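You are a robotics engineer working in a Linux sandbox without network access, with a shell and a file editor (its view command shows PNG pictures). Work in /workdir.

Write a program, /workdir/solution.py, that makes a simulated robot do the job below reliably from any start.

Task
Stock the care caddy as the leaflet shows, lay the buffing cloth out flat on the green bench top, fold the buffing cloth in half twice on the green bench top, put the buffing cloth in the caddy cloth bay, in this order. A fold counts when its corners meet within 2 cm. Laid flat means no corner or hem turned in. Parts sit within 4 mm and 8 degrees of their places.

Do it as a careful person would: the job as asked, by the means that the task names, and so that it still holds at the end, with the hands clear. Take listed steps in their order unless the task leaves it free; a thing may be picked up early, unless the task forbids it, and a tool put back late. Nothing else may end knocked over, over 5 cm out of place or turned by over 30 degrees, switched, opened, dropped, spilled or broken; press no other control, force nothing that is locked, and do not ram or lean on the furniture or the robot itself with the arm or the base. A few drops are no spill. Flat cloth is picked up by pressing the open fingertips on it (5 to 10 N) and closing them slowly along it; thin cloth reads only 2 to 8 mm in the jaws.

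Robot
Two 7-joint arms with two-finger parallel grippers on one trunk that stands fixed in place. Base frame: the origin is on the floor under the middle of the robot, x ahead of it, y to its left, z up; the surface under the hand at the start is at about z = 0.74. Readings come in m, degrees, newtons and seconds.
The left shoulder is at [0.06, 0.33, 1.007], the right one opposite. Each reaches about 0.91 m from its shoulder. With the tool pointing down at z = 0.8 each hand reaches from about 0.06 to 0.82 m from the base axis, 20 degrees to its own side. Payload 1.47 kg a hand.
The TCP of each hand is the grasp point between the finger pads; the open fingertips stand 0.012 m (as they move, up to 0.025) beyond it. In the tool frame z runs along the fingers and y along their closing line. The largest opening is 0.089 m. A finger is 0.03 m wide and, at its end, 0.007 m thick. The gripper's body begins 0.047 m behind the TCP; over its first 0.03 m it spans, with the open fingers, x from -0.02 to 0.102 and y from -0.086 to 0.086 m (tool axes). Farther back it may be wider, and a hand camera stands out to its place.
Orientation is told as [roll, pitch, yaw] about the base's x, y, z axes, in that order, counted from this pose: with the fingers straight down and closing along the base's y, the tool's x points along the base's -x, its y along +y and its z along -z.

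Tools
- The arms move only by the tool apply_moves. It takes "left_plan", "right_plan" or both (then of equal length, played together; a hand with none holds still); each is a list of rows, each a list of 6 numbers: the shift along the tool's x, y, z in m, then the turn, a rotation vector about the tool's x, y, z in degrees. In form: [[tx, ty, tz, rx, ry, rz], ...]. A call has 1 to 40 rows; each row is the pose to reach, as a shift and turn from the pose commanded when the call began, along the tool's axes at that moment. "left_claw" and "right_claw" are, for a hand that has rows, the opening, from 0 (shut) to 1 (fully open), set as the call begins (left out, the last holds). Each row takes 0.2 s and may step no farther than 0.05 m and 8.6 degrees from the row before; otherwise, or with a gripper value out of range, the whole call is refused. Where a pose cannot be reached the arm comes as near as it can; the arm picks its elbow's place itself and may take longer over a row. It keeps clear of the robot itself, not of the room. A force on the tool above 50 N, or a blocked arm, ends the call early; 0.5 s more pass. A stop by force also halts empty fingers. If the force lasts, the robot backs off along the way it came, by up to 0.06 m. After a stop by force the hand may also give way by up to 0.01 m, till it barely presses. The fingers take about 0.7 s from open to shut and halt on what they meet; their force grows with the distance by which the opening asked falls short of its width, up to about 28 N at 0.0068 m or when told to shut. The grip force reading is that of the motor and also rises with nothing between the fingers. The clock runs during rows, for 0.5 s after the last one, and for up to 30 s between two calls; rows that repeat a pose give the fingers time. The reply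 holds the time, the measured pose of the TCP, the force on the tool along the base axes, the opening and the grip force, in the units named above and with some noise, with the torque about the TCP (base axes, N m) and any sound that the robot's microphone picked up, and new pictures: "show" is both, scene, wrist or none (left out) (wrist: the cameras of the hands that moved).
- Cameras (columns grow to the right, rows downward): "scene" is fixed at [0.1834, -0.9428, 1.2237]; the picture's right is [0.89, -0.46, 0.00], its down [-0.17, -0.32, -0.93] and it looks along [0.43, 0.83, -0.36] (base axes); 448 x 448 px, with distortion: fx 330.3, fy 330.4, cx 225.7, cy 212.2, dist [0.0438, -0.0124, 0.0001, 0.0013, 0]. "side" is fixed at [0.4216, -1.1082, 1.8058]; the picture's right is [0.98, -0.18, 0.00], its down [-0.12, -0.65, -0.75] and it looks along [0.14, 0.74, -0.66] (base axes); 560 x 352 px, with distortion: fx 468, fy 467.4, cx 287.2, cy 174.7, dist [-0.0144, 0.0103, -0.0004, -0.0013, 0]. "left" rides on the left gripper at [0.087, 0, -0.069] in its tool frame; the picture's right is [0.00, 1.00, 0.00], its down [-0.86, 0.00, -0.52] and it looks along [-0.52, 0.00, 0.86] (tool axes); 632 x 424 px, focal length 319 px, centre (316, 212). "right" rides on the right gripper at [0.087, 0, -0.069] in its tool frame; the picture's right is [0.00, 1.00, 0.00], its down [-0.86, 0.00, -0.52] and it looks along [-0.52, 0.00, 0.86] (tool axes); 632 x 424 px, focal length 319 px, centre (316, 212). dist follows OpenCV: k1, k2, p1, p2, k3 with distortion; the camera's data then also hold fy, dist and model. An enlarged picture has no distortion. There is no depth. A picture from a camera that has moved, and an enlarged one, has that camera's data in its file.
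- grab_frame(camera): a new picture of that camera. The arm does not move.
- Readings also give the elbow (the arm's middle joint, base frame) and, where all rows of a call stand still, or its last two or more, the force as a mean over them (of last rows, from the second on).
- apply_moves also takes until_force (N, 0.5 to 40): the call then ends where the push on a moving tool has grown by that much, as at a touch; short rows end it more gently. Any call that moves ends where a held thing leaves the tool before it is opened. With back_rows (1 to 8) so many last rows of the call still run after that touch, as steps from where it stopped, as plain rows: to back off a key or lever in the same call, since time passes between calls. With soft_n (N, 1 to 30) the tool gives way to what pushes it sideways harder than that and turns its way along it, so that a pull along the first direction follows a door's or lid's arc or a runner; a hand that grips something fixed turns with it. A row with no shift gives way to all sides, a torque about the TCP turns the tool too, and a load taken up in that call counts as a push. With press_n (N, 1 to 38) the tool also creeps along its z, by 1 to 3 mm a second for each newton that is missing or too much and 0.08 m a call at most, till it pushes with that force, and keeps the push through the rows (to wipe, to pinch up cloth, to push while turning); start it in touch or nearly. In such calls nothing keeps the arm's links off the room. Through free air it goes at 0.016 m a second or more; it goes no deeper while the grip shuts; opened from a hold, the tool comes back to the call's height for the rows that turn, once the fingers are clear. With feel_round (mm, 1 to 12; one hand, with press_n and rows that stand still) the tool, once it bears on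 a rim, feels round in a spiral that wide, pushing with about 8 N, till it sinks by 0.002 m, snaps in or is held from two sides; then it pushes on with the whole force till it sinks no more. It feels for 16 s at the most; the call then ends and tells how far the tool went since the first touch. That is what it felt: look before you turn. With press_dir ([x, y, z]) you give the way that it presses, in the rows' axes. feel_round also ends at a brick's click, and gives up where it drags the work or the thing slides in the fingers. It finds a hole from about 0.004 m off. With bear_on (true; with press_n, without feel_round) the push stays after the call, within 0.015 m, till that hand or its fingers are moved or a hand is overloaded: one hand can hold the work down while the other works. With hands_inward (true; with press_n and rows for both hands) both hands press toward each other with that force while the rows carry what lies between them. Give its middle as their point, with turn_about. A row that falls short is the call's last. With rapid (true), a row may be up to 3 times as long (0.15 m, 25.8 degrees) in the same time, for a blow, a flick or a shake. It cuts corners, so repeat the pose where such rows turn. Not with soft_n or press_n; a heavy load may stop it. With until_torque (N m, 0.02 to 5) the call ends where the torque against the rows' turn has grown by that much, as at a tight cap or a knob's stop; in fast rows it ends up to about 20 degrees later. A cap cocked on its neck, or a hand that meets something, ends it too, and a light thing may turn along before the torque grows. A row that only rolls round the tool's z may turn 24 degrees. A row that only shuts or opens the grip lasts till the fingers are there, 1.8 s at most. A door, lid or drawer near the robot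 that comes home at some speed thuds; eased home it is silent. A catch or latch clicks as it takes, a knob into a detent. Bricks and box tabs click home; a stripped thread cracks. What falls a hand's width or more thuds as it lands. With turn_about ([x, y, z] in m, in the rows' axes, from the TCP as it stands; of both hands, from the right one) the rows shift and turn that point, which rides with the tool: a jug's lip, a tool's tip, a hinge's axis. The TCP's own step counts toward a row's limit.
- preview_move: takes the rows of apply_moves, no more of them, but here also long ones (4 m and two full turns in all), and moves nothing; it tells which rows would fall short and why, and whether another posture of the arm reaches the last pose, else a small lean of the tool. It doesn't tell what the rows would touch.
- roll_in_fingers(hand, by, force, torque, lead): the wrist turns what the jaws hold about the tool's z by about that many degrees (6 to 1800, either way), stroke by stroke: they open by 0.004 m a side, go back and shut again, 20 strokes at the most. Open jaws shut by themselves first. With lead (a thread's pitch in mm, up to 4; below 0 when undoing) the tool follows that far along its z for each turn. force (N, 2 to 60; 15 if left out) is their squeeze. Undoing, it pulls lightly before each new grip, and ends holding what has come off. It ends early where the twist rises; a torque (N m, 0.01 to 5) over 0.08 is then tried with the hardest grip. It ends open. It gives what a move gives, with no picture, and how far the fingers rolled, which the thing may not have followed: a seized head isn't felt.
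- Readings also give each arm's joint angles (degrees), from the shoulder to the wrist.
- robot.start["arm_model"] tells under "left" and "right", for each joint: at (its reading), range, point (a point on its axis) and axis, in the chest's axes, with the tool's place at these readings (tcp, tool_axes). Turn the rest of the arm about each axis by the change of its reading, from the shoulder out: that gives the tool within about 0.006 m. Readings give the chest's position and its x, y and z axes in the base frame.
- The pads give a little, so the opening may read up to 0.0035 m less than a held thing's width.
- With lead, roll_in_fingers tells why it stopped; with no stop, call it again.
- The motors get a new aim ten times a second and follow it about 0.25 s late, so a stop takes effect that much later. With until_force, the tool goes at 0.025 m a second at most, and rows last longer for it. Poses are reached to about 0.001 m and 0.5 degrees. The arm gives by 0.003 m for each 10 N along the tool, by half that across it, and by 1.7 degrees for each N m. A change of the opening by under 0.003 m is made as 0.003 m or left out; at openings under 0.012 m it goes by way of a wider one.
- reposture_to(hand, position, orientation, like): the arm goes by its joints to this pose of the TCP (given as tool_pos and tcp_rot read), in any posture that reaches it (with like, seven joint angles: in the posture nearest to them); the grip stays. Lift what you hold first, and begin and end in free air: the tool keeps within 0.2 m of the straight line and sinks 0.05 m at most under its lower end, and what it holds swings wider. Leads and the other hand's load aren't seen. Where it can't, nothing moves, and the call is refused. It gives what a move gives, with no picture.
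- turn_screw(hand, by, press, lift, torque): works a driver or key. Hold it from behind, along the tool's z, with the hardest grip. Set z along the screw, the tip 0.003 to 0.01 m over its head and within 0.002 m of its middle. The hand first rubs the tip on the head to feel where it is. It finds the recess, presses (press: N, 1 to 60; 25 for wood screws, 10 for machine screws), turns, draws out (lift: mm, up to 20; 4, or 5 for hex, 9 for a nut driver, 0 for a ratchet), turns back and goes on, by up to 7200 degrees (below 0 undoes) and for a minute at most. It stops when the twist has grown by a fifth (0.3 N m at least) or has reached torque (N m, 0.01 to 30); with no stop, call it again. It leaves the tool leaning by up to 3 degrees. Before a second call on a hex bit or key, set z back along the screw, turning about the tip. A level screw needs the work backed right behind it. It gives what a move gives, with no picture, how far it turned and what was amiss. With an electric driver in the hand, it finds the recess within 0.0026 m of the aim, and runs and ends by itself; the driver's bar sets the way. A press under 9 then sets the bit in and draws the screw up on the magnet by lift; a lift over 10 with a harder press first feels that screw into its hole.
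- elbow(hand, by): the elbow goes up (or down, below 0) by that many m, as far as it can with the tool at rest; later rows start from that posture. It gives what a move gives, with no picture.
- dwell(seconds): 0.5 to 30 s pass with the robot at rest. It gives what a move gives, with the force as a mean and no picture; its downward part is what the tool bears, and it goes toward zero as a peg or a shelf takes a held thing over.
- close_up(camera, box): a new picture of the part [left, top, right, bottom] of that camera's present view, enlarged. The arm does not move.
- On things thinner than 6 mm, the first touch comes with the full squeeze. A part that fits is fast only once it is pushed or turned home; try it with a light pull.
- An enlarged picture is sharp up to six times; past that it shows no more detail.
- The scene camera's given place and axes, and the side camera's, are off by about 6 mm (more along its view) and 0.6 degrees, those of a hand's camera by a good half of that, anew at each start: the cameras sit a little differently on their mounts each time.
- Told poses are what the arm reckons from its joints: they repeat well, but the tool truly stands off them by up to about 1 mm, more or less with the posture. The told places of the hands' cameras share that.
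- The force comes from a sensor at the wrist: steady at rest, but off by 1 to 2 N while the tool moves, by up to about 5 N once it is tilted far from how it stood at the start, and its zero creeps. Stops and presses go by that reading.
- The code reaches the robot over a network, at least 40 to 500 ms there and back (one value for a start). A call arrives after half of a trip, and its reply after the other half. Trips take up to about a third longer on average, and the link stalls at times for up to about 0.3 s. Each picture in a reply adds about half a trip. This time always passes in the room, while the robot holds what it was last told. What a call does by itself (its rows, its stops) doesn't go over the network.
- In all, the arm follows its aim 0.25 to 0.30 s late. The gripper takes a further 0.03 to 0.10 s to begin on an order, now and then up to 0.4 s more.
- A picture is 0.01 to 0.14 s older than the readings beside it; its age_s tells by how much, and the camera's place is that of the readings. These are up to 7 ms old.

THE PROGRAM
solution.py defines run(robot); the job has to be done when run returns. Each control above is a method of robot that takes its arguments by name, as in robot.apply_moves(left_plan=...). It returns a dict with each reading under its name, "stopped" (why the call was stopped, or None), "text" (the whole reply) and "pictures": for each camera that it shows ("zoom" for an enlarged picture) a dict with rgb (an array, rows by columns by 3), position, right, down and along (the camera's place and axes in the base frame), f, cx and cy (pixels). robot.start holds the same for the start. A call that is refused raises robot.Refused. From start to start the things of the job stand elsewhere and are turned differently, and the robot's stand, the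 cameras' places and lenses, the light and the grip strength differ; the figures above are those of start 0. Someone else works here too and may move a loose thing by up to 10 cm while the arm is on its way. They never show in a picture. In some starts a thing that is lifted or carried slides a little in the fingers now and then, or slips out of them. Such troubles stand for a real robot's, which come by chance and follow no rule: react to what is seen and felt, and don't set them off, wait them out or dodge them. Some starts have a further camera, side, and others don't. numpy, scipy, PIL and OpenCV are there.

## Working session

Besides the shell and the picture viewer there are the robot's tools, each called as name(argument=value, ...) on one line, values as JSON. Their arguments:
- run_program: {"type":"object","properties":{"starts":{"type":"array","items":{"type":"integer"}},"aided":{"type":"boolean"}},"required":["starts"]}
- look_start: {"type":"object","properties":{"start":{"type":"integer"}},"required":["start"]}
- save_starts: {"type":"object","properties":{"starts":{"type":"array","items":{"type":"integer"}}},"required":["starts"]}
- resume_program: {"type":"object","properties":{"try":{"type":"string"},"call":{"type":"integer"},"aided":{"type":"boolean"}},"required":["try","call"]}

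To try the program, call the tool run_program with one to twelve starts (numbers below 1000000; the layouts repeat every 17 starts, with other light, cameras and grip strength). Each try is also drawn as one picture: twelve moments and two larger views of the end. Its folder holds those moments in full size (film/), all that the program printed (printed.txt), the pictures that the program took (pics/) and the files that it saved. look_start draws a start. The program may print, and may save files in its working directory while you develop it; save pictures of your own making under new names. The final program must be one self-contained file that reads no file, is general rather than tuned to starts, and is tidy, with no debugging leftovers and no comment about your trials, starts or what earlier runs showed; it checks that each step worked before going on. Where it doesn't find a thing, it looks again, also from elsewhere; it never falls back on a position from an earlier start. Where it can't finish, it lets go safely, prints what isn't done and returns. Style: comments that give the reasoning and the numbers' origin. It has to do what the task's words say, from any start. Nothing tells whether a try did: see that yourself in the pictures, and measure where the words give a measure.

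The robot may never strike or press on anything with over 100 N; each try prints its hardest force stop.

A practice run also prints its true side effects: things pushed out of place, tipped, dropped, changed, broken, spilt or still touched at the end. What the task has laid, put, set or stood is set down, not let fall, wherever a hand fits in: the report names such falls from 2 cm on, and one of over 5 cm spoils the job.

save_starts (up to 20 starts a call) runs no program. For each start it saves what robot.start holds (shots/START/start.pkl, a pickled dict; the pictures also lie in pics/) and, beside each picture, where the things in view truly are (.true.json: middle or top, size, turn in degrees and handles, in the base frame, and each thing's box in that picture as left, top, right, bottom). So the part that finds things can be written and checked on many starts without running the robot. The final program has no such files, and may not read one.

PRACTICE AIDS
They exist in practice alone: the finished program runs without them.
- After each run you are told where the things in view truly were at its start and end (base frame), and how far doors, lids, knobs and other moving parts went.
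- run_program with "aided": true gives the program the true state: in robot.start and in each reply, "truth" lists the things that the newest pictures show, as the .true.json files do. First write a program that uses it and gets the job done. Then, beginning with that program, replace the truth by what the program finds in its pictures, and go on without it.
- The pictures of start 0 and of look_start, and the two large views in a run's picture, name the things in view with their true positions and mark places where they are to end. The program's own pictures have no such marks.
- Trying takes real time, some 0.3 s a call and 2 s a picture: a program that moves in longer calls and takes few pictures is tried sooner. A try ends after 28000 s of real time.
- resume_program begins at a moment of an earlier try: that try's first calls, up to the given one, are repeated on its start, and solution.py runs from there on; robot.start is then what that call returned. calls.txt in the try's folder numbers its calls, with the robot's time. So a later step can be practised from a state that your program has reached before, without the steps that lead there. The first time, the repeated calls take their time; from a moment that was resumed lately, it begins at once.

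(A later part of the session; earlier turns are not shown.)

```bash
cd /workdir; sed -n '700,$p' dev/g_cloth.py; wc -l dev/[a-h]_*.py; cat dev/a_motion.py
```

```text
        if self.holding:
            self.take_second(outline)
            return False
        if self.neat(outline, folds) and (folds < 2 or self.stacked(outline)):
            if folds == 2 and self.in_bay(outline):
                return True
            self.folds, self.misses = folds, self.misses + 1
            moved = self.misses < 5 and (self.fold_first, self.fold_again, self.put_away)[folds](outline)
        else:
            moved = folds < 2 and outline.area > 0.72 * SIDE ** 2 / 2 ** folds and self.wipe(outline)
        if not moved:       # a fold that came out untidy, or lies out of reach, is opened and laid flat again
            if folds and outline.area < 1.15 * SIDE ** 2 / 2 ** folds:
                self.known = self.loose_corners(outline)
            self.folds = None
            if not self.lay_out(outline):
                self.draw_out(outline)
        return False

    def stow(self):
        for _ in range(self.variant("rounds", 60)):
            try:
                outline = self.look()
                self.debug("sides", [], outline)
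                if self.advance(outline):
                    return
            except (Failed, self.rig.robot.Refused) as trouble:
                print(f"With the cloth: {trouble}.")
                self.set_down()
                self.bench.stand_back()
        self.set_down()
        raise Failed("the cloth is not folded and in its bay")
   445 dev/a_motion.py
   208 dev/b_view.py
   474 dev/c_find.py
   287 dev/d_bench.py
   409 dev/e_stock.py
   172 dev/f_cloth.py
   730 dev/g_cloth.py
    15 dev/h_run.py
  2740 total
import contextlib
import itertools

import cv2
import numpy as np
from scipy import ndimage, optimize
from scipy.spatial.distance import cdist
from scipy.spatial.transform import Rotation

HANDS = ("left", "right")
OTHER = {"left": "right", "right": "left"}
UP = np.array([0.0, 0.0, 1.0])
BENCH = 0.74                                # height of the bench top, as given

# ---------------------------------------------------------------------------
# The hand, from the robot's description
# ---------------------------------------------------------------------------
FINGERS_DOWN = np.diag([-1.0, 1.0, -1.0])   # tool axes at roll = pitch = yaw = 0
FULL_OPENING = 0.089
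CAMERA_AT = np.array([0.087, 0.0, -0.069])  # in the tool's frame


class Failed(Exception):
    """A step could not be done; the text says which."""


def tip_length(opening):
    """How far the fingertips stand beyond the TCP. They swing on links, from
    0.012 m when open to 0.025 m (the values between: touched on the bench)."""
    return float(np.interp(opening, [0.0, 0.022, 0.044, 0.067, 0.089],
                           [0.0242, 0.025, 0.0237, 0.0195, 0.012]))


def hand_boxes(opening):
    """The hand as boxes (two corners each, tool frame), measured in pictures
    of one hand taken by the other. The first ten are the fingers and their links."""
    tip, pad = tip_length(opening), opening / 2
    finger = [(0.0, 0.008, 0.008), (0.008, 0.040, 0.014), (0.040, 0.052, 0.024),
              (0.052, 0.064, 0.033), (0.064, 0.095, 0.044)]     # from and to (behind the tip), thickness
    boxes = [[(-0.016, side * pad, tip - end), (0.016, side * (pad + thick), tip - start)]
             for side in (1, -1) for start, end, thick in finger]
    boxes += [[(-0.024, -0.053, -0.100), (0.030, 0.053, -0.047)],     # body
              [(-0.038, -0.053, -0.190), (0.038, 0.053, -0.100)],
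              [(-0.058, -0.016, -0.122), (-0.030, 0.016, -0.080)],    # box on its back
              [(0.030, -0.006, -0.130), (0.075, 0.006, -0.090)],      # the camera and its stalk
              [(0.073, -0.016, -0.100), (0.112, 0.016, -0.063)]]
    return np.array(boxes)


def box_points(box, spacing):
    """Points on a box's faces, corners included, at most `spacing` apart."""
    counts = np.ceil(np.abs(box[1] - box[0]) / spacing).astype(int) + 1
    index = np.indices(counts).reshape(3, -1).T
    index = index[((index == 0) | (index == counts - 1)).any(1)]
    return box[0] + index / (counts - 1) * (box[1] - box[0])


def hand_points(opening, spacing=0.011):
    return np.vstack([box_points(box, spacing) for box in hand_boxes(opening)])


class Block:
    """An obstacle: a box whose upright edges are rounded by `radius`, so also a cylinder."""

    def __init__(self, centre, axes, half, radius=0.0):
        self.centre, self.axes, self.half, self.radius = centre, axes, np.array(half), radius

    def points(self):
        return self.centre + box_points(np.array([-self.half, self.half]), 0.05) @ self.axes.T

    def distance(self, points):
        beyond = np.maximum(np.abs((points - self.centre) @ self.axes) - self.half, 0)
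        sideways = np.maximum(np.hypot(beyond[..., 0], beyond[..., 1]) - self.radius, 0)
        return np.hypot(sideways, beyond[..., 2])


def turn(axis, angle):
    """Rotation matrix about a unit axis, angle in radians (Rodrigues)."""
    x, y, z = axis
    cross = np.array([[0, -z, y], [z, 0, -x], [-y, x, 0]])
    return np.eye(3) + np.sin(angle) * cross + (1 - np.cos(angle)) * cross @ cross


def rotvec(matrix):
    return Rotation.from_matrix(matrix).as_rotvec()


def heading(degrees):
    """Level unit vector at that angle from the base's x."""
    return np.array([np.cos(np.radians(degrees)), np.sin(np.radians(degrees)), 0.0])


def bearing(vector):
    return float(np.degrees(np.arctan2(vector[1], vector[0])))


def wrap(degrees, period=360.0):
    return (degrees + period / 2) % period - period / 2


def unit(vector):
    return np.asarray(vector, float) / max(np.linalg.norm(vector), 1e-9)


def at(xy, z):
    return np.array([xy[0], xy[1], z], float)


def attitude(yaw, lean=0.0, toward=0.0):
    """Tool axes: fingers down, turned by yaw, then leant so that the tips
    swing by `lean` degrees toward the heading `toward`."""
    return (turn(np.cross(heading(toward), UP), np.radians(lean))
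            @ turn(UP, np.radians(yaw)) @ FINGERS_DOWN)


# ---------------------------------------------------------------------------
# Kinematics. The robot does not keep its arms off the room, so every path is
# first played through on this model.
# ---------------------------------------------------------------------------
class Chain:
    """One arm, built from robot.start["arm_model"]."""

    HAND = hand_points(0.06, spacing=0.035)

    def __init__(self, model, chest):
        self.zero = np.radians(model["at"])
        self.limits = np.radians(model["range"])
        self.points = np.array(model["point"]) + chest
        self.axes = np.array([unit(a) for a in model["axis"]])
        self.tcp = np.array(model["tcp"]) + chest
        self.tool = np.array(model["tool_axes"]).T
        self.shoulder = self.points[0]

    def forward(self, q):
        """TCP, tool axes, and each joint's point and axis at the angles q."""
        rot, shift = np.eye(3), np.zeros(3)
        points, axes = np.empty((7, 3)), np.empty((7, 3))
        for i in range(7):
            points[i] = rot @ self.points[i] + shift
            axes[i] = rot @ self.axes[i]
            rot = rot @ turn(self.axes[i], q[i] - self.zero[i])
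            shift = points[i] - rot @ self.points[i]
        return rot @ self.tcp + shift, rot @ self.tool, points, axes

    @staticmethod
    def swivel(points):
        """Angle of the elbow about the line shoulder-wrist; 0 is on top, and
        it grows toward the robot's left."""
        line = unit(points[4] - points[0])
        left = unit(np.cross(UP, line))
        elbow = points[3] - points[0]
        return np.arctan2(elbow @ left, elbow @ np.cross(line, left))

    def solve(self, q, pos, rot, swivel=None, rounds=8):
        """Joint angles for a pose by least-norm steps from q, which is how
        the robot itself picks its elbow. None if the pose is not reached."""
        q = np.array(q, float)
        for _ in range(rounds):
            p, r, points, axes = self.forward(q)
            error = np.r_[pos - p, rotvec(rot @ r.T)]
            jac = np.vstack([np.cross(axes, p - points).T, axes.T])
            if swivel is not None:
                now = self.swivel(points)
                slope = [(self.swivel(self.forward(q + 1e-4 * e)[2]) - now) / 1e-4
                         for e in np.eye(7)]
                jac = np.vstack([jac, 0.2 * np.array(slope)])
                error = np.r_[error, 0.2 * (swivel - now)]
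            if np.abs(error).max() < 3e-4:
                return q
            step = jac.T @ np.linalg.solve(jac @ jac.T + 1e-5 * np.eye(len(error)), error)
            q += step * min(1.0, 0.4 / np.abs(step).max())
        return None

    def posture(self, pos, rot, swivel, like=None):
        """Joint angles with the elbow above, swung by `swivel` (radians). The shoulder's three
        joints can put it there in two ways; the one is taken that is nearer to the angles `like`."""
        azimuth = np.radians(bearing(pos - self.shoulder))
        sense = self.axes[0][2]        # the left arm counts its odd joints the other way
        side = np.sign(swivel)
        seed = np.array([sense * (azimuth + 1.3 * side), 0.5 * abs(side),
                         -sense * 1.3 * side, 1.9, 0.0, 1.2, 0.0])
        r = self.forward(seed)[1]
        seed[6] = sense * np.arctan2(rot[:, 0] @ r[:, 1], rot[:, 0] @ r[:, 0])
        q = self.solve(seed, pos, rot, swivel, rounds=40)
        if q is None:
            return None
        twins = np.array([q, np.r_[q[0] + np.pi, -q[1], q[2] + np.pi, q[3:]]])
        twins[:, 0::2] = wrap(twins[:, 0::2], 2 * np.pi)
        if like is None or np.argmin(np.abs(twins - like)[:, :3].sum(1)) == 0:
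            return twins[0]
        return self.solve(twins[1], pos, rot, swivel)

    def spheres(self, q):
        """Centres and radii of spheres round the links and on the hand. The
        housings at the elbow stand 0.115 m out to one side, those at the wrist 0.08 m."""
        p, r, points, axes = self.forward(q)
        elbow, wrist = points[3], points[4]
        housing = elbow + 0.07 * axes[3]
        arm = [elbow, housing, points[2], 0.6 * housing + 0.4 * wrist, 0.3 * elbow + 0.7 * wrist,
               wrist + 0.035 * axes[5], wrist - 0.035 * axes[5], points[6]]
        return (np.vstack([arm, p - 0.21 * r[:, 2], p + self.HAND @ r.T]),
                np.r_[np.full(9, 0.048), np.zeros(len(self.HAND))])


def between(start, goal, share, spin):
    """The pose part of the way from start to goal. `spin` adds whole turns
    about the fingers' axis, to go round the way that joint 7 has room for."""
    (p0, r0), (p1, r1) = start, goal
    axis = np.cross(r0[:, 2], r1[:, 2])
    swing = np.arctan2(np.linalg.norm(axis), r0[:, 2] @ r1[:, 2])
    axis = unit(axis)
    rest = (turn(axis, swing) @ r0).T @ r1
    twist = np.arctan2(rest[1, 0], rest[0, 0]) + 2 * np.pi * spin
    return (p0 + share * (p1 - p0), turn(axis, share * swing) @ r0 @ turn(UP, share * twist),
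            np.degrees(np.hypot(swing, twist)))


class Rig:
    """The robot, moved by poses in the base frame."""

    # Swivels of the elbows to choose from, the usual one first. The left elbow leans inward, away
    # from the wall, and so far that the upper arm does not pass the upright, where it could flip.
    SWIVELS = {"left": np.radians([-30, -45, -60, -15, -75, 20, 40]), "right": np.radians([0, -25, -50, 20])}
    # Room kept to the joints' ends (degrees): near them the robot swings its elbow.
    MARGIN = np.radians([[12, 12, 12, 22, 12, 12, 35], [12, 12, 12, 10, 12, 12, 35]])

    def __init__(self, robot):
        self.robot = robot
        self.now = robot.start
        chest = np.array(robot.start["chest position"])
        self.chain = {h: Chain(robot.start["arm_model"][h], chest) for h in HANDS}
        self.mount = {h: np.zeros(6) for h in HANDS}   # the cameras' errors, once measured
        self.light = {}                                # the green top's colour in each
        self.wall_y = None
        self.obstacles = []      # Blocks that the whole arm keeps off

    def call(self, name, **args):
        reply = getattr(self.robot, name)(**args)
        if "left_tool_pos" in reply:
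            self.now = reply
        return reply

    def pose(self, hand):
        rot = Rotation.from_euler("xyz", self.now[hand + "_tcp_rot"], degrees=True)
        return np.array(self.now[hand + "_tool_pos"]), rot.as_matrix() @ FINGERS_DOWN

    def joints(self):
        return {h: np.radians(self.now[h + "_joint angles"]) for h in HANDS}

    def opening(self, hand):
        return self.now[hand + "_gripper_width"]

    # -- planning -------------------------------------------------------------
    def off_the_room(self, centres, radii):
        """The least distance of these spheres from the wall and the obstacles."""
        wall = np.inf if self.wall_y is None else (self.wall_y - centres[:, 1] - radii).min()
        return min([wall] + [(block.distance(centres) - radii).min() for block in self.obstacles])

    def room(self, joints, hands):
        """The least distance of these arms from the wall, the obstacles and the other arm. The
        robot itself halts where a link comes within 0.03 m of the other arm, so that much is taken off."""
        spheres = {h: self.chain[h].spheres(joints[h]) for h in HANDS}
        (left, left_radii), (right, right_radii) = spheres.values()
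        link = (left_radii[:, None] + right_radii) > 0
        least = (cdist(left, right) - left_radii[:, None] - right_radii - np.where(link, 0.035, 0.012)).min()
        return min([least] + [self.off_the_room(*spheres[h]) for h in hands])

    def slack(self, joints, hands):
        """The least room that any joint has beyond its margin (radians). An upper arm that
        comes upright with the elbow bent sideways can flip over, so that counts as an end too."""
        least = np.inf
        for q, limits in ((joints[h], self.chain[h].limits) for h in hands):
            upright = max(abs(q[1]) - np.radians(15), 0.6 - abs(np.sin(q[2])))
            least = min(least, upright, (np.array([q - limits[:, 0], limits[:, 1] - q]) - self.MARGIN).min())
        return least

    def follow(self, joints, rows, lenient=False):
        """Joint angles after the hands' rows, or None if an arm falls short or comes
        too near a joint's end or an obstacle (unless it is leaving). What was planned
        is done leniently, as an elbow is never quite where the plan had it."""
        slack = min(self.slack(joints, rows) - 0.03, 0) - 0.12 * lenient
        room = min(self.room(joints, rows) - 0.004, 0.008) - 0.004 * lenient
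        joints = dict(joints)
        for poses in zip(*rows.values()):
            for hand, pose in zip(rows, poses):
                joints[hand] = self.chain[hand].solve(joints[hand], *pose)
                if joints[hand] is None:
                    return None
            if self.slack(joints, rows) < slack or self.room(joints, rows) < room:
                return None
        return joints

    def way(self, paths, joints=None, lenient=False):
        """The whole turns about the fingers (see `between`) with which the hands get along
        their paths, and the joint angles then; None for both if they can't."""
        joints = joints or self.joints()
        starts = {h: self.chain[h].forward(joints[h])[:2] for h in paths}
        for turns in itertools.product((0, 1, -1), repeat=len(paths)):
            spins = dict(zip(paths, turns))
            end = self.follow(joints, self.rows(starts, paths, 0.05, 12.0, spins), lenient)
            if end is not None:
                return spins, end
        return None, None

    def harmless(self, paths):
        """Whether the arms touch nothing on these paths, though they may fall short or swing their elbows."""
        for hand, poses in self.rows({h: self.pose(h) for h in paths}, paths, 0.01, 4.0).items():
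            chain, q = self.chain[hand], self.joints()[hand]
            least = min(self.off_the_room(*chain.spheres(q)) - 0.002, 0.02)
            for pose in poses:
                nearer = chain.solve(q, *pose)
                q = q if nearer is None else nearer
                if self.off_the_room(*chain.spheres(q)) < least:
                    return False
        return True

    def postures(self, poses, choices=None, room=0.012):
        """One after another, the joint angles that put these hands at their poses with that much room."""
        found = {h: {} for h in poses}
        orders = itertools.product(*(range(len(self.SWIVELS[h][:choices])) for h in poses))
        for order in sorted(orders, key=sum):
            joints = self.joints()
            for hand, i in zip(poses, order):
                if i not in found[hand]:
                    usual = found[hand].get(0)
                    q = self.chain[hand].posture(*poses[hand], self.SWIVELS[hand][i], usual)
                    # The elbow has to get there from its usual place without the upper arm passing the upright.
                    found[hand][i] = None if i and q is not None and q[1] * usual[1] < 0 and abs(usual[1]) > 0.26 else q
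                joints[hand] = found[hand][i]
                if found[hand].get(0) is None:      # out of reach, whatever the elbow does
                    return
            if all(q is not None for q in joints.values()):
                if self.slack(joints, poses) >= 0 and self.room(joints, poses) >= room:
                    yield joints

    def rehearsals(self, paths, choices=None, room=0.012):
        """One after another, the joint angles at the paths' first poses from which the hands get through the rest."""
        starts = {h: path[0] for h, path in paths.items()}
        rows = self.rows(starts, {h: path[1:] for h, path in paths.items()}, 0.06, 15.0)
        return (joints for joints in self.postures(starts, choices, room) if self.follow(joints, rows) is not None)

    def rehearse(self, paths, choices=None):
        return next(self.rehearsals(paths, choices), None)

    def fits(self, hand, poses):
        """Whether the hand, in its usual posture, can go through these poses."""
        return self.rehearse({hand: poses}, choices=1) is not None

    @staticmethod
    def rows(starts, paths, step, degrees, spins=None):
        """The hands' paths, cut alike into rows of at most step and degrees."""
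        here = dict(starts)
        rows = {h: [] for h in paths}
        for i in range(len(next(iter(paths.values())))):
            spin = {h: spins[h] if spins and i == 0 else 0 for h in paths}
            count = max(max(np.linalg.norm(paths[h][i][0] - here[h][0]) / step,
                            between(here[h], paths[h][i], 0, spin[h])[2] / degrees) for h in paths)
            count = max(1, int(np.ceil(count)))
            for h in paths:
                rows[h] += [between(here[h], paths[h][i], k / count, spin[h])[:2]
                            for k in range(1, count + 1)]
                here[h] = paths[h][i]
        return rows

    # -- moving ---------------------------------------------------------------
    def play(self, paths, step=0.04, degrees=8.0, hold=0, grip=None, anyway=False, **options):
        """Move the hands together through their lists of (position, axes).
        `anyway` is for short moves, such as letting go, that need not go well as long as they are harmless."""
        spins = self.way(paths)[0] or self.way(paths, lenient=True)[0]
        if spins is None and not (anyway and self.harmless(paths)):
            raise Failed(f"there is no clear way for the {' and '.join(paths)} arm")
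        starts = {h: self.pose(h) for h in paths}
        rows = {h: r + r[-1:] * hold for h, r in self.rows(starts, paths, step, degrees, spins).items()}
        for first in range(0, len(next(iter(rows.values()))), 40):
            for h in paths:
                pos, rot = starts[h]
                part = rows[h][first:first + 40]
                options[h + "_plan"] = [np.r_[(p - pos) @ rot, np.degrees(rotvec(rot.T @ r))].tolist()
                                        for p, r in part]
                if grip is not None:
                    options[h + "_claw"] = float(np.clip(grip / FULL_OPENING, 0, 1))
                starts[h] = part[-1]
            reply = self.call("apply_moves", **options)
            if reply["stopped"]:
                break
        return reply

    def go(self, hand, pos, rot=None, **options):
        rot = self.pose(hand)[1] if rot is None else rot
        return self.play({hand: [(np.asarray(pos, float), rot)]}, **options)

    def grip(self, hands, opening, rows=1, **options):
        """Set the opening (m) with the arms at rest."""
        for h in [hands] if isinstance(hands, str) else hands:
            options[h + "_plan"] = [[0.0] * 6] * rows
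            options[h + "_claw"] = float(np.clip(opening / FULL_OPENING, 0, 1))
        return self.call("apply_moves", **options)

    def swing_elbow(self, hand, goal=None, tolerance=8.0):
        """Bring the elbow to where it is at the joint angles `goal`, or to its usual place. The robot goes there
        by its joints; the tool then dips by 15 mm in a step of 25 degrees, or by 2.5 mm in one of 10. From a posture of
        another kind it swings wide, which is only done high above the things: False if it is not done for that reason."""
        chain, (pos, rot), joints = self.chain[hand], self.pose(hand), self.joints()
        now = chain.swivel(chain.forward(joints[hand])[2])
        swivel = self.SWIVELS[hand][0] if goal is None else chain.swivel(chain.forward(goal)[2])
        last = chain.posture(pos, rot, swivel, goal)
        if last is None or np.abs(last - joints[hand]).max() < np.radians(tolerance):
            return True
        if self.slack({**joints, hand: last}, [hand]) < -0.2 or self.room({**joints, hand: last}, [hand]) < 0:
            return True
        steps, step = [joints[hand]], np.radians(10 if pos[2] < BENCH + 0.07 else 25)
        for value in np.linspace(now, swivel, int(np.ceil(abs(swivel - now) / step)) + 1)[1:-1]:
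            q = chain.solve(steps[-1], pos, rot, value, rounds=30)
            if q is not None and self.slack({hand: q}, [hand]) > -0.15:
                steps.append(q)
        steps.append(last)
        for passed in (np.linspace(a, b, 9) for a, b in zip(steps, steps[1:])):
            swept = np.array([chain.spheres(q)[0][-len(chain.HAND):] for q in passed])
            room = min(self.room({**joints, hand: q}, [hand]) for q in passed)
            if np.abs(swept - swept[0]).max() > 0.03 and (swept[..., 2].min() < BENCH + 0.14 or room < -0.03):
                return False
        try:
            for q in steps[1:]:
                self.call("reposture_to", hand=hand, position=pos.tolist(),
                          orientation=list(self.now[hand + "_tcp_rot"]), like=np.degrees(q).tolist())
        except self.robot.Refused:
            pass        # nothing has moved then, and the next move is checked from where the elbow is
        return True

    def prepare(self, paths):
        """Swing the elbows, if need be, so that the hands get along these paths. False if they can't."""
        if self.way(paths)[0] is not None:
            return True
        room = min(self.room(self.joints(), paths) - 0.004, 0.012)
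        for joints in itertools.islice(self.rehearsals({h: [self.pose(h)] + p for h, p in paths.items()}, room=room), 3):
            for hand in paths:
                self.swing_elbow(hand, joints[hand], 2.0)
            if self.way(paths)[0] is not None:
                return True
        return self.way(paths, lenient=True)[0] is not None

    def insist(self, *choices, **options):
        """A short move that has to be made: the first of these paths that is clear, or else is harmless."""
        tests = (lambda paths: self.way(paths, lenient=True)[0], self.prepare, self.harmless)
        return self.play(next((paths for test in tests for paths in choices if test(paths)), choices[0]), anyway=True, **options)
```

```bash
cd /workdir; cat dev/d_bench.py; cat dev/fake.py dev/t_plan.py; cat dev/dbg.py dev/quiet.py dev/r1.py
```

```text
# ---------------------------------------------------------------------------
# What is known of the room, and getting about in it
# ---------------------------------------------------------------------------
HOVER = 0.90        # TCP height at which the fingertips clear the tallest bottle by 0.02 m


class Bench:
    """Looks round, keeps track of the things, and takes the hands from place to place."""

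    def __init__(self, robot):
        self.rig = Rig(robot)
        self.steps = leaflet_steps()
        self.parts = sum(self.steps, [])
        self.caddy = self.leaflet = self.front = self.heap = None
        self.views = [hand_view(self.rig, hand, robot.start) for hand in HANDS]
        self.map_room()

    # -- the room ---------------------------------------------------------------
    def map_room(self):
        """The bench's edges, the leaflet and the caddy, from the pictures so far."""
        front, left = green_edges(self.views)
        self.front = self.front if front is None else front
        if left is not None:
            self.rig.wall_y = left - 0.012      # the edge is good to that much
        self.leaflet = Leaflet.find(self.views)
        self.rig.obstacles = [] if self.leaflet is None else Leaflet.blocks(self.leaflet)
        self.caddy = self.caddy or Caddy.find(self.views)

    def get_ready(self):
        """The hands start with joint 7 near its end, where the elbows would swing out. The left elbow has
        to pass the upright to get to its place; with the hand high and well out, that swings it least."""
        rig = self.rig
        rig.play({"left": [(at((0.48, rig.pose("left")[0][1]), 1.07), attitude(150))],
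                  "right": [(rig.pose("right")[0], attitude(-120))]})
        for hand in HANDS:
            rig.swing_elbow(hand)

    def look_round(self):
        """Get the arms ready, find the caddy and measure the cameras' mounts on it."""
        rig = self.rig
        self.get_ready()
        if rig.wall_y is None:
            self.views.append(self.look_from("left", [(rig.pose("left")[0], attitude(90))]))
            self.map_room()
        self.park("left")
        for spot in ((0.55, -0.15), (0.55, 0.1), (0.5, -0.4)):
            if self.caddy is None:
                self.views.append(self.overview("right", spot, 0.42))
                self.map_room()
        if self.caddy is None:
            raise Failed("the caddy is not to be seen")
        self.calibrate()
        self.views.append(self.overview("right", self.caddy.point((-0.10, 0.06), BENCH), 0.42))
        self.map_room()
        for part in self.parts:
            best = 0.0
            for view in self.views[::-1]:
                pose, value = part.find(view, self.mask(view, part), self.floor()) if best < 0.6 else (None, 0)
                if pose is not None and value > best:
                    part.pose, best = pose, value

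    def calibrate(self):
        """Pockets leave 1 mm of play and the camera's place is told to 3.5 mm only.
        Seen from three sides, the caddy's edges give both its pose and that error."""
        centre = self.caddy.point((0, -0.08), HOVER + 0.01)
        azimuth = bearing(centre - self.rig.chain["right"].shoulder)
        views = [self.look_from("right", [self.leant("right", centre - back * heading(yaw), attitude(yaw))
                                          for back in (0.0, 0.03, -0.03, 0.06)])
                 for yaw in azimuth + np.array([290, 180, 70])]
        self.caddy = Caddy.find(views, self.caddy.pose[:2])
        if self.caddy is None:
            raise Failed("the caddy is not to be seen")
        self.caddy.fit(views)
        self.rig.mount["right"] = self.caddy.fit(views, mount=np.zeros(6))
        self.views[HANDS.index("right")].seat(self.rig.mount["right"])
        self.views += views

    # -- getting about ----------------------------------------------------------
    def leant(self, hand, pos, rot):
        """The pose, with the fingers leant outward (or, close by, inward) as
        far as the arm's reach needs; or None."""
        outward = at(pos - self.rig.chain[hand].shoulder, 0)
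        for lean in np.radians([0, 10, 20, 30]) * np.sign(np.linalg.norm(outward) - 0.45):
            pose = pos, turn(np.cross(unit(outward), UP), lean) @ rot
            if self.rig.fits(hand, [pose]):
                return pose
        return None

    def travel(self, hand, pose, **options):
        """Go to a pose above the things on the bench; if the straight way is barred,
        by way of a point where the arm and the wrist are in the middle of their ranges."""
        rig, shoulder = self.rig, self.rig.chain[hand].shoulder
        pos, rot = rig.pose(hand)
        # Toward the middle of its reach an arm always has more room.
        ease = unit(at(pos - shoulder, 0)) * np.sign(0.5 - np.linalg.norm((pos - shoulder)[:2]))
        if pos[2] < HOVER - 0.05:
            rig.insist({hand: [self.leant(hand, at(pos, HOVER), rot) or (at(pos, HOVER), rot)]},
                       {hand: [(at(pos + 0.08 * ease, HOVER), rot)]})

        def via(end, height):
            azimuth = bearing(end[0] - shoulder)
            point = at(shoulder + 0.42 * heading(azimuth), max(end[0][2], height))
            point[1] = min(point[1], (rig.wall_y or 1) - 0.2)
            return point, attitude(azimuth + 180)

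        for _ in range(3):
            usual = rig.swing_elbow(hand, tolerance=25 if hand == "right" else 60)
            start = rig.pose(hand)
            paths = [[pose]] + [[via(end, height) for end in ends] + [pose]
                                for height in (0.98, 1.12) for ends in ([pose], [start], [start, pose])]
            path = next((path for path in paths if usual and rig.prepare({hand: path})), None)
            if path is not None or not rig.fits(hand, [pose]):
                break
            # It is boxed in at the edge of its range.
            print("   BOXED", hand)
            middle = via(start, 1.1)[0], attitude(bearing(-start[1][:, 0]))
            rig.insist({hand: [between(start, middle, 0.5, 0)[:2]]}, {hand: [(start[0] + 0.08 * ease, start[1])]},
                       step=0.015, degrees=4)
        reply = rig.play({hand: path or [pose]}, **options)
        if reply["stopped"] or np.linalg.norm(rig.pose(hand)[0] - pose[0]) > 0.01:
            raise Failed(f"the {hand} hand did not get to {np.round(pose[0], 3)}")

    def park(self, hand):
        """Out of the other hand's way and sight."""
        y = min(0.48, (self.rig.wall_y or 0.45) - 0.11) if hand == "left" else -0.3
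        pos = np.array([0.38, y, 1.0])
        if np.linalg.norm(self.rig.pose(hand)[0] - pos) > 0.02:
            self.travel(hand, (pos, attitude(180)), grip=0.03)
            self.rig.swing_elbow(hand, tolerance=30)

    def stand_back(self):
        """Park both hands. Either may be in the other's way at first."""
        for hand in ("right", "left") * 2:
            with contextlib.suppress(Failed, self.rig.robot.Refused):
                self.park(hand)

    def look_from(self, hand, poses):
        """A picture from the first of these poses that the arm can take."""
        for pose in poses:
            if pose is not None and self.rig.fits(hand, [pose]):
                self.travel(hand, pose, hold=1)
                return hand_view(self.rig, hand)
        raise Failed(f"the {hand} hand cannot get its camera there")

    def overview(self, hand, spot, height, yaws=(180, 150, 210, 120, 240), lean=18):
        """A picture from `height` above the bench, nearly straight down on the spot."""
        poses = []
        for back in (0.0, 0.05, 0.1, 0.15):
            for yaw in yaws:
                rot = attitude(yaw, lean, yaw + 180)
                eye = at(spot, BENCH + height) - (back, 0, 0)
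                poses.append((eye - rot @ CAMERA_AT, rot))
        return self.look_from(hand, poses)

    # -- the things -------------------------------------------------------------
    def floor(self, near=None, radius=0.0):
        """Points 4 mm apart where a loose part can be: on the bench, on the caddy or in its bay."""
        points = level_grid(*REACHED, 0.004, BENCH).reshape(-1, 3)
        if near is not None:
            points = points[np.linalg.norm(points[:, :2] - near[:2], axis=1) < radius]
        # The bench goes on 0.02 m in front of its green top.
        keep = ((points[:, 0] > (self.front or 0) - 0.015) & (points[:, 1] < (self.rig.wall_y or 1))
                & (np.abs(points[:, 1] - self.caddy.pose[1] - 0.1) < 0.5))
        for block in self.rig.obstacles:
            keep &= block.distance(points) > 0.006
        points[:, 2] = self.caddy.height(points)
        return points[keep]

    def mask(self, view, but=None):
        """The picture without the leaflet, and without the parts that stand in front of `but`."""
        def away(part):
            return np.inf if part is None or part.pose is None else np.linalg.norm((part.pose[0] - view.pos)[:2])

        bodies = [block.points() for block in self.rig.obstacles]
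        if but is not None and but.shape.main == "grey" and self.front is not None:
            # The room's floor, seen past the bench's front, is grey too.
            bodies.append(level_grid((self.front - 0.62, -1), (self.front, 1), 0.04, BENCH).reshape(-1, 3))
        for part in self.parts:
            if away(part) < away(but):
                bodies += part.shape.bodies(*part.pose)
        return view.without(bodies, margin=2)

    def note_parts(self, view, parts, fallen=False):
        """Update these parts' poses from a picture; gives those that it shows."""
        shown = []
        for part in parts:
            mask, found = self.mask(view, part), (None, 0)
            if part.pose is not None:
                middle = part.block().centre
                found = part.find(view, mask, self.floor(middle, 0.012), not part.upright())
            if found[0] is None:
                found = max((part.find(view, mask, self.floor(), f) for f in {False, fallen}), key=lambda r: r[1])
            if found[0] is not None:
                part.pose, part.sure, part.askew = *found, False
                shown.append(part)
        return shown

    def hunt(self, part, last=None):
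        """Look for a part, standing or fallen, from one place after another."""
        last = last if part.pose is None else part.pose[0]
        part.pose, guesses = None, []
        spots = [self.caddy.point(xy, BENCH) for xy in ((-0.15, -0.08), (-0.1, 0.25), (0.05, -0.15))]
        for yaws in ((180, 150, 210), (100, 120, 80), (270, 250, 290)):
            for spot in ([] if last is None else [last + 0.09 * heading(yaws[0] + 180)]) + spots:
                try:
                    view = self.overview("right", spot, 0.34, yaws, lean=8)
                except Failed:
                    continue
                self.note_parts(view, [p for p in self.parts if p is not part and not p.seated])
                if self.note_parts(view, [part], fallen=True):
                    return self.look_closer(part)
                guesses += [part.find(view, self.mask(view, part), self.floor(), fallen, 0.12) for fallen in (False, True)]
        # Leaning on something, it fits no stance well; but it shows best in the same place from several sides.
        guesses = [(value, pose, part.shape.block(*pose).centre) for pose, value in guesses if pose is not None]
        support = [value + sum(v for v, _, other in guesses if np.linalg.norm((other - centre)[:2]) < 0.025) for value, _, centre in guesses]
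        if max(support, default=0) < 0.9:
            raise Failed(f"the {part.name} is not to be seen")
        part.pose, part.askew = guesses[np.argmax(support)][1], True

    def look_closer(self, part):
        """From above, a part that stands may look much like one that lies, and one on the caddy like one
        beside it. A close picture from another side settles that."""
        middle = part.block().centre
        with contextlib.suppress(Failed):
            view = self.look_from("right", [self.leant("right", at(middle, HOVER + 0.015), attitude(yaw)) for yaw in (230, 130, 180)])
            pose, _ = max((part.find(view, self.mask(view, part), self.floor(middle, 0.05), fallen) for fallen in (False, True)),
                          key=lambda found: found[1])
            part.pose = part.pose if pose is None else pose

    def top(self, but):
        """The height of the highest thing other than that part."""
        return max([Caddy.TOP] + [part.levels()[1] for part in self.parts if part is not but and part.pose is not None])

    def clearance(self, points, poses, but=None):
        """The least distance of these points, taken to each of the poses, from the
        other things. The caddy and the bench count 0.01 m more: nothing there tips over."""
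        points = np.vstack([pos + points @ rot.T for pos, rot in poses])
        blocks = self.rig.obstacles + [p.block() for p in self.parts if p is not but and p.pose is not None]
        firm = min(self.caddy.distance(points).min(), points[:, 2].min() - BENCH)
        return min([block.distance(points).min() for block in blocks] + [firm + 0.01 * (firm > 0.001)])

    def free_spots(self, part):
        """A few places on the green top, near the part, that are well clear of everything else."""
        points = level_grid((self.front + 0.05, self.caddy.pose[1] - 0.2),
                            (self.caddy.pose[0] + 0.05, self.caddy.pose[1] + 0.35), 0.02, BENCH).reshape(-1, 3)
        blocks = self.rig.obstacles + [p.block() for p in self.parts if p is not part and p.pose is not None]
        room = np.min([block.distance(points) for block in blocks + [self.caddy]], 0)
        merit = np.minimum(room, 0.07) - 0.1 * np.linalg.norm(points - part.pose[0], axis=1)
        spots = []
        for point in points[np.argsort(-merit)]:
            if len(spots) < 4 and all(np.linalg.norm(point - spot) > 0.05 for spot in spots):
                spots.append(point)
        return spots

    def recheck_caddy(self, view):
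        """Fit the caddy's pose afresh to a close picture. False, with the caddy
        found anew, if it is not where it was."""
        filled, mask = [p.key for p in self.parts if p.seated], self.mask(view)
        fresh = Caddy(self.caddy.pose)
        fresh.fit([view], [mask], filled)
        if fresh.misfit > 0.6:
            fresh = Caddy.find([view], self.caddy.pose[:2]) or fresh
            fresh.fit([view], [mask], filled)
        moved = np.linalg.norm((fresh.pose - self.caddy.pose) * (1, 1, 0.1))
        self.misfit = fresh.misfit
        if fresh.misfit < 0.6:
            self.caddy = fresh
            for part in self.parts:
                part.pose = part.seat(fresh) if part.seated else part.pose
        return moved < 0.004 or fresh.misfit > 0.6

    def check_caddy(self):
        """Look whether someone has moved the caddy; if so, look again where it is now."""
        self.park("left")
        for _ in range(3):
            if self.recheck_caddy(self.overview("right", self.caddy.point((0, 0), BENCH), 0.38)):
                return

    def shows_seated(self, view, part):
        """Whether the part's edges above the rim are where they are when it stands in its pocket."""
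        seat, mask = part.seat(self.caddy), self.mask(view, part)
        pose, agreed = part.refine(view, mask, seat, 0.004, part.depth + 0.001)
        likeness = part.shape.likeness(view, pose[0][None], pose[1], mask, part.depth + 0.001)[0]
        print('     seat',part.key,(pose[0]-seat[0])*1e3,round(agreed,2),round(likeness,2))
        return agreed > 0.4 and likeness > 0.2 and np.linalg.norm(pose[0] - seat[0]) < 0.0025
# kinematic stand-in for the robot, for trying plans offline
import sys,pickle,glob,json,time
exec(''.join(open(f).read() for f in sorted(glob.glob('/workdir/dev/[a-h]_*.py'))))
np.set_printoptions(precision=3,suppress=True,linewidth=170)
class Fake:
    def __init__(s,n):
        s.start=pickle.load(open(f'/workdir/shots/{n}/start.pkl','rb')); s.T={}
        for f in glob.glob(f'/workdir/shots/{n}/pics/*.true.json'):
            for t in json.load(open(f))['things']: s.T[t['name']]=t
        s.ch={h:Chain(s.start['arm_model'][h],np.array(s.start['chest position'])) for h in HANDS}
        s.q={h:np.radians(s.start[h+'_joint angles']) for h in HANDS}; s.w={h:0.089 for h in HANDS}; s.t=0; s.rep=0
    def read(s):
        r=dict(stopped=None,text='',clock=s.t)
        for h in HANDS:
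            p,R=s.ch[h].forward(s.q[h])[:2]
            r.update({h+'_tool_pos':p.tolist(),h+'_tcp_rot':Rotation.from_matrix(R@FINGERS_DOWN).as_euler('xyz',degrees=True).tolist(),h+'_joint angles':np.degrees(s.q[h]).tolist(),h+'_gripper_width':max(s.w[h],getattr(s,"least",0.007)),h+'_wrist_force':[0,0,0]})
        return r
    def apply_moves(s,**k):
        for h in HANDS:
            if h+'_plan' in k:
                p,R=s.ch[h].forward(s.q[h])[:2]; rows=k[h+'_plan']
                if k.get('until_force')==2.0: rows=rows[:3]
                for row in rows:
                    q=s.ch[h].solve(s.q[h],p+R@row[:3],R@Rotation.from_rotvec(row[3:],degrees=True).as_matrix(),rounds=20); s.q[h]=s.q[h] if q is None else q
                if h+'_claw' in k: s.w[h]=k[h+'_claw']*0.089
        s.t+=0.2*len(rows)+0.7
        return s.read()
    def reposture_to(s,hand,position,orientation,like):
        s.q[hand]=np.radians(like); s.t+=2; s.rep+=1; return s.read()
def setup(n):
    r=Fake(n); b=Bench(r); g=b.rig; c=r.T['care caddy']['centre']; b.caddy=Caddy([c[0],c[1],0]); b.front=c[0]-0.254; g.wall_y=c[1]+0.667
    for p in b.parts: p.pose=p.seat(b.caddy); p.seated=True
    b.get_ready()
    b.park('left'); return r,b,g
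import os
exec(open('/workdir/dev/fake.py').read())
VAR=eval(os.environ.get("VAR","{}")); Cloth.variant=lambda s,k,d:VAR.get(k,d)
def dbg(s,tag,hands,*a):
    if tag in('chose','fold','away','wipe','again','trail','join'): print(' ',tag,*[(np.array(x)*1e3).round().astype(int).tolist() for x in (a if tag=='wipe' else a[-1:])],end='')
    if tag=='stretched': print(' span%.2f'%(s.rig.pose('left')[0][1]-s.rig.pose('right')[0][1]),end='')
    if tag in('shut','scoop','laid','trailed'): print('  ',*[f"{h[0]}:yaw{bearing(-s.rig.pose(h)[1][:,0])%360:.0f} ln{np.degrees(np.arccos(-s.rig.pose(h)[1][2,2])):.0f} sw{np.degrees(Chain.swivel(s.rig.chain[h].forward(s.rig.joints()[h])[2])):.0f}" for h in hands],end='')
Cloth.debug=dbg
def mk(poly,only=None):
    c=np.mean(poly,0); R=attitude(180); v=View(dict(rgb=np.full((600,600,3),100,np.uint8),f=500,cx=300,cy=300,position=at(c,1.24),right=[0,-1,0],down=[-1,0,0],along=[0,0,-1]))
    px=np.zeros((600,600),np.uint8); cv2.fillPoly(px,[v.project(np.array([at(p,BENCH) for p in poly])).round().astype(np.int32)],1)
    o=Outline(v,px,v.free,BENCH+0.002); T=o.tips()
    if only is not None:
        T=[t for t in T if min(np.linalg.norm(t.point-poly[i]) for i in only)<0.02]
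        for t in T: t.merit=0.9
    o.tips=lambda:T; return o
Bench.recheck_caddy=lambda s,v:True; hand_view0=hand_view
def hand_view(rig,hand,reply=None): return hand_view0(rig,hand,reply) if reply else None
W=os.environ.get('W','dlwf')
for n in map(int,sys.argv[1:]):
    r,b,g=setup(n); c=Cloth(b); print('\nstart',n,round(c.front,3),round(c.right,3),b.leaflet,end='')
    def look():
        if not c.holding: b.park('left')
        P=c.viewpoint(c.spot); b.travel('right',P); print(' view',(P[0]+P[1]@CAMERA_AT-c.spot)[:2].round(2),end='')
    def step(name,f,w=0.003):
        t=time.time(); t1=r.t; k=r.rep; print('\n ',name,end=''); r.least=w
        try: look(); x=f()
        except Failed as e: print(' FAILED',e,end=''); c.holding=[]
        else: print(' ->',x,end='')
        print(f' cpu{time.time()-t:.1f} sim{r.t-t1:.0f} rep{r.rep-k}',end='')
    h=at(r.T['buffing cloth']['centre'],BENCH); m=c.middle; S=SIDE/2
    H=[h+(0.03,0.12,0),h+(-0.06,0.02,0),h+(-0.02,-0.1,0),h+(0.06,-0.02,0)]
    if 'd' in W:
        for k,sd in ((0,1),(1,-1),(2,1),(3,-1),('bay',1)):
            bay=b.caddy.point(Caddy.BAY,BENCH)
            step('draw',lambda:c.draw_out(mk(H,[k]) if k!='bay' else mk([bay+0.07*np.array(v) for v in ((1,1,0),(1,-1,0),(-1,-1,0),(-1,1,0))],[2])))
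            if not c.holding: continue
            t,hd=c.trail_points(); u=unit(hd-t); v=np.cross(UP,u)*sd; B=hd-0.22*u+0.11*v
            D=[hd,B,B-0.05*u-0.09*v,t,t+0.15*u-0.03*v]
            for _ in range(k if k!='bay' else 0): step('again',lambda:c.take_second(mk(D,[0])))
            step('join%d'%sd,lambda:c.take_second(mk(D,[1]))); c.set_down()
    C=[m+(-S,S,0),m+(-S,-S,0),m+(S,-S,0),m+(S,S,0)]
    for nm,only in (('near',(0,1)),('far',(2,3)))*('l' in W): step(nm,lambda:c.lay_out(mk(C,only)))
    def rect(t,w,a,b): u=np.cross(w,UP); return [t+i*a/2*w+j*b/2*u for i,j in ((1,1),(1,-1),(-1,-1),(-1,1))]
    def wp(fl):
        o=mk(C); o.flaps=lambda:fl; c.wiped=[]; return c.wipe(o)
    if 'w' in W:
        step('wipefar',lambda:wp([(m+(S-0.08,s*(S-0.04),0),0) for s in (1,-1)]))
        step('wipenear',lambda:wp([(m+(-S+0.06,s*(S-0.04),0),180) for s in (1,-1)]))
        for i in range(4): step('wipec%d'%i,lambda:wp([(m+0.72*(C[i]-m),bearing(C[i]-m))]))
    if 'f' in W:
      for a in eval(os.environ.get('A','[0]')):
        w=heading(a); c.folds=0; step('fold1',lambda:c.fold_first(mk(rect(m+(float(os.environ.get('DX',0)),0,0),w,SIDE,SIDE))))
        if c.folds==1: step('fold2',lambda:c.fold_again(mk(rect(c.spot,c.spines[0],S,SIDE))),0.006)
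        if c.folds==2: step('bay',lambda:c.put_away(mk(rect(c.spot,w,S,S))),0.01)


# ======================= DEBUG =======================
import time,pickle,traceback
np.set_printoptions(precision=1,suppress=True,linewidth=170)
_Rig=Rig
class Rig(_Rig):
    def __init__(s,robot):
        super().__init__(robot); s.truth={}; s.t0=time.time(); s.n=0; s.note(robot.start); s.tag=''; s.log=[]
    def note(s,r):
        for t in r.get('truth') or []: s.truth[t['name']]=t
    def call(s,name,**a):
        if name=='reposture_to' and np.abs(np.radians(a['like'])-s.joints()[a['hand']]).max()>1: print('   WIDE',s.n+1,a['hand'],np.degrees(s.joints()[a['hand']]).round(),np.round(a['like']),a['position'])
        try: r=super().call(name,**a)
        except s.robot.Refused as e: print('   REFUSED',name,e,a.get('hand'),a.get('like'),np.degrees(s.joints()[a.get('hand','left')])); raise
        s.note(r); s.n+=1
        if 'other arm' in r['text']: print('   ARMS',round(s.room(s.joints(),[]),3),[np.degrees(q).round().tolist() for q in s.joints().values()])
        for l in r['text'].split('\n'):
            if not l.startswith(('left_','right_','clock','chest','stops so far','taken','left joints allow','right joints allow')) and 'times; it has' not in l and 'as much as was asked' not in l and l.strip(): s.log.append(f'{s.n} {l}'); QUIET and any(q in l for q in QUIET) or print('   !',s.n,l[:160])
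        return r
    def say(s,tag,h):
        r=s.now
        print(f"#{s.n} {tag} t={r['clock']} rt={time.time()-s.t0:.0f} {h[0]} p={r[h+'_tool_pos']} F={r[h+'_wrist_force']} w={r[h+'_gripper_width']} g={r[h+'_finger_force']} sw={np.degrees(Chain.swivel(s.chain[h].forward(s.joints()[h])[2])):.0f}",flush=True)
    def cloth(s):
        t=s.truth['buffing cloth']; print('  cloth',t['own_corners'],t['lies_open'],t['top_z']); return np.array(t['own_corners'])
    def play(s,paths,**k):
        try: return super().play(paths,**k)
        except Failed:
            J=s.joints(); rows=s.rows({h:s.pose(h) for h in paths},paths,0.04,10.)
            for ps in zip(*rows.values()):
                J2=dict(J,**{h:s.chain[h].solve(J[h],*p) for h,p in zip(rows,ps)}); bad=any(q is None for q in J2.values())
                if bad or s.slack(J2,rows)<0 or s.room(J2,rows)<0.008:
                    print('   WHY',list(rows),[(p[0]*1000).round() for p in ps],[np.degrees(q).round() for q in J.values()],None if bad else (round(s.slack(J2,rows),2),round(s.room(J2,rows),3))); break
                J=J2
            raise
QUIET=['head pan','hardest press']
_hand_view=hand_view
def hand_view(rig,hand,reply=None):
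    reply=reply or rig.call('grab_frame',camera=hand)
    v=_hand_view(rig,hand,reply); v.n=rig.n
    import sys
    pickle.dump(dict(pic=reply['pictures'].get('zoom') or reply['pictures'][hand],hand=hand,mount=rig.mount[hand],light=v.light,read={k:x for k,x in rig.now.items() if k not in('pictures','text')},truth=dict(rig.truth),who=sys._getframe(1).f_code.co_name),open(f'p{rig.n:03d}{hand[0]}.pkl','wb'))
    return v
# all prints go to a file, not to the reply
import builtins
_lf=open('log.txt','w')
def print(*a,**k): k.pop('flush',0); builtins.print(*a,file=_lf,flush=True,**k)
def _tr(s,g):
    t=s.rig.truth.get(g.part.name)
    if not t: return ''
    f,a=g.part_at(*s.rig.pose('right')); return (np.array(t['centre'])-f-a[:,2]*g.part.shape.height/2)@s.rig.pose('right')[1]*1e3,t['tilt']
def _d0(s,L):
    g=L['grasp']; print(f"#{s.rig.n} {g.part.key} up={g.part.upright()} yaw{g.yaw} p{g.pitch} sure={g.part.sure:.2f} low",(L['pose'][0]-g.part.pose[0])@L['rot']*1e3,round(L['agreed'],2),L['stopped'] or '')
def _d(s,L):
    g=L['grasp']; print(f"     held w={s.rig.opening('right')} dy={s.dy*1e3:.1f}",L['values']*[1e3,57.3],'match %.2f still %.2f'%(L['match'],L['still']),'true',*_tr(s,g))
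def _d2(s,L):
    g=L['grasp']; f=g.part_at(*s.rig.pose('right'))[0]; print('     in:',L['miss'][:2]*1e3,(f-L['seat'])*1e3,'misfit',round(s.bench.misfit,2),'t',s.rig.now['clock'])
Stocker.debug=_d; Stocker.debug2=_d2; Stocker.debug0=_d0
def run(robot):
    b=Bench(robot)
    try:
        b.look_round(); print('cad',b.caddy.pose*[1e3,1e3,57.3],round(b.caddy.misfit,2),[p.key for p in b.parts if p.pose is None])
        Stocker(b).stock()
    except Exception: print(traceback.format_exc()[-600:])
    print('rt',round(time.time()-b.rig.t0),b.rig.now['clock'],[p.key for p in b.parts if not p.seated])
```

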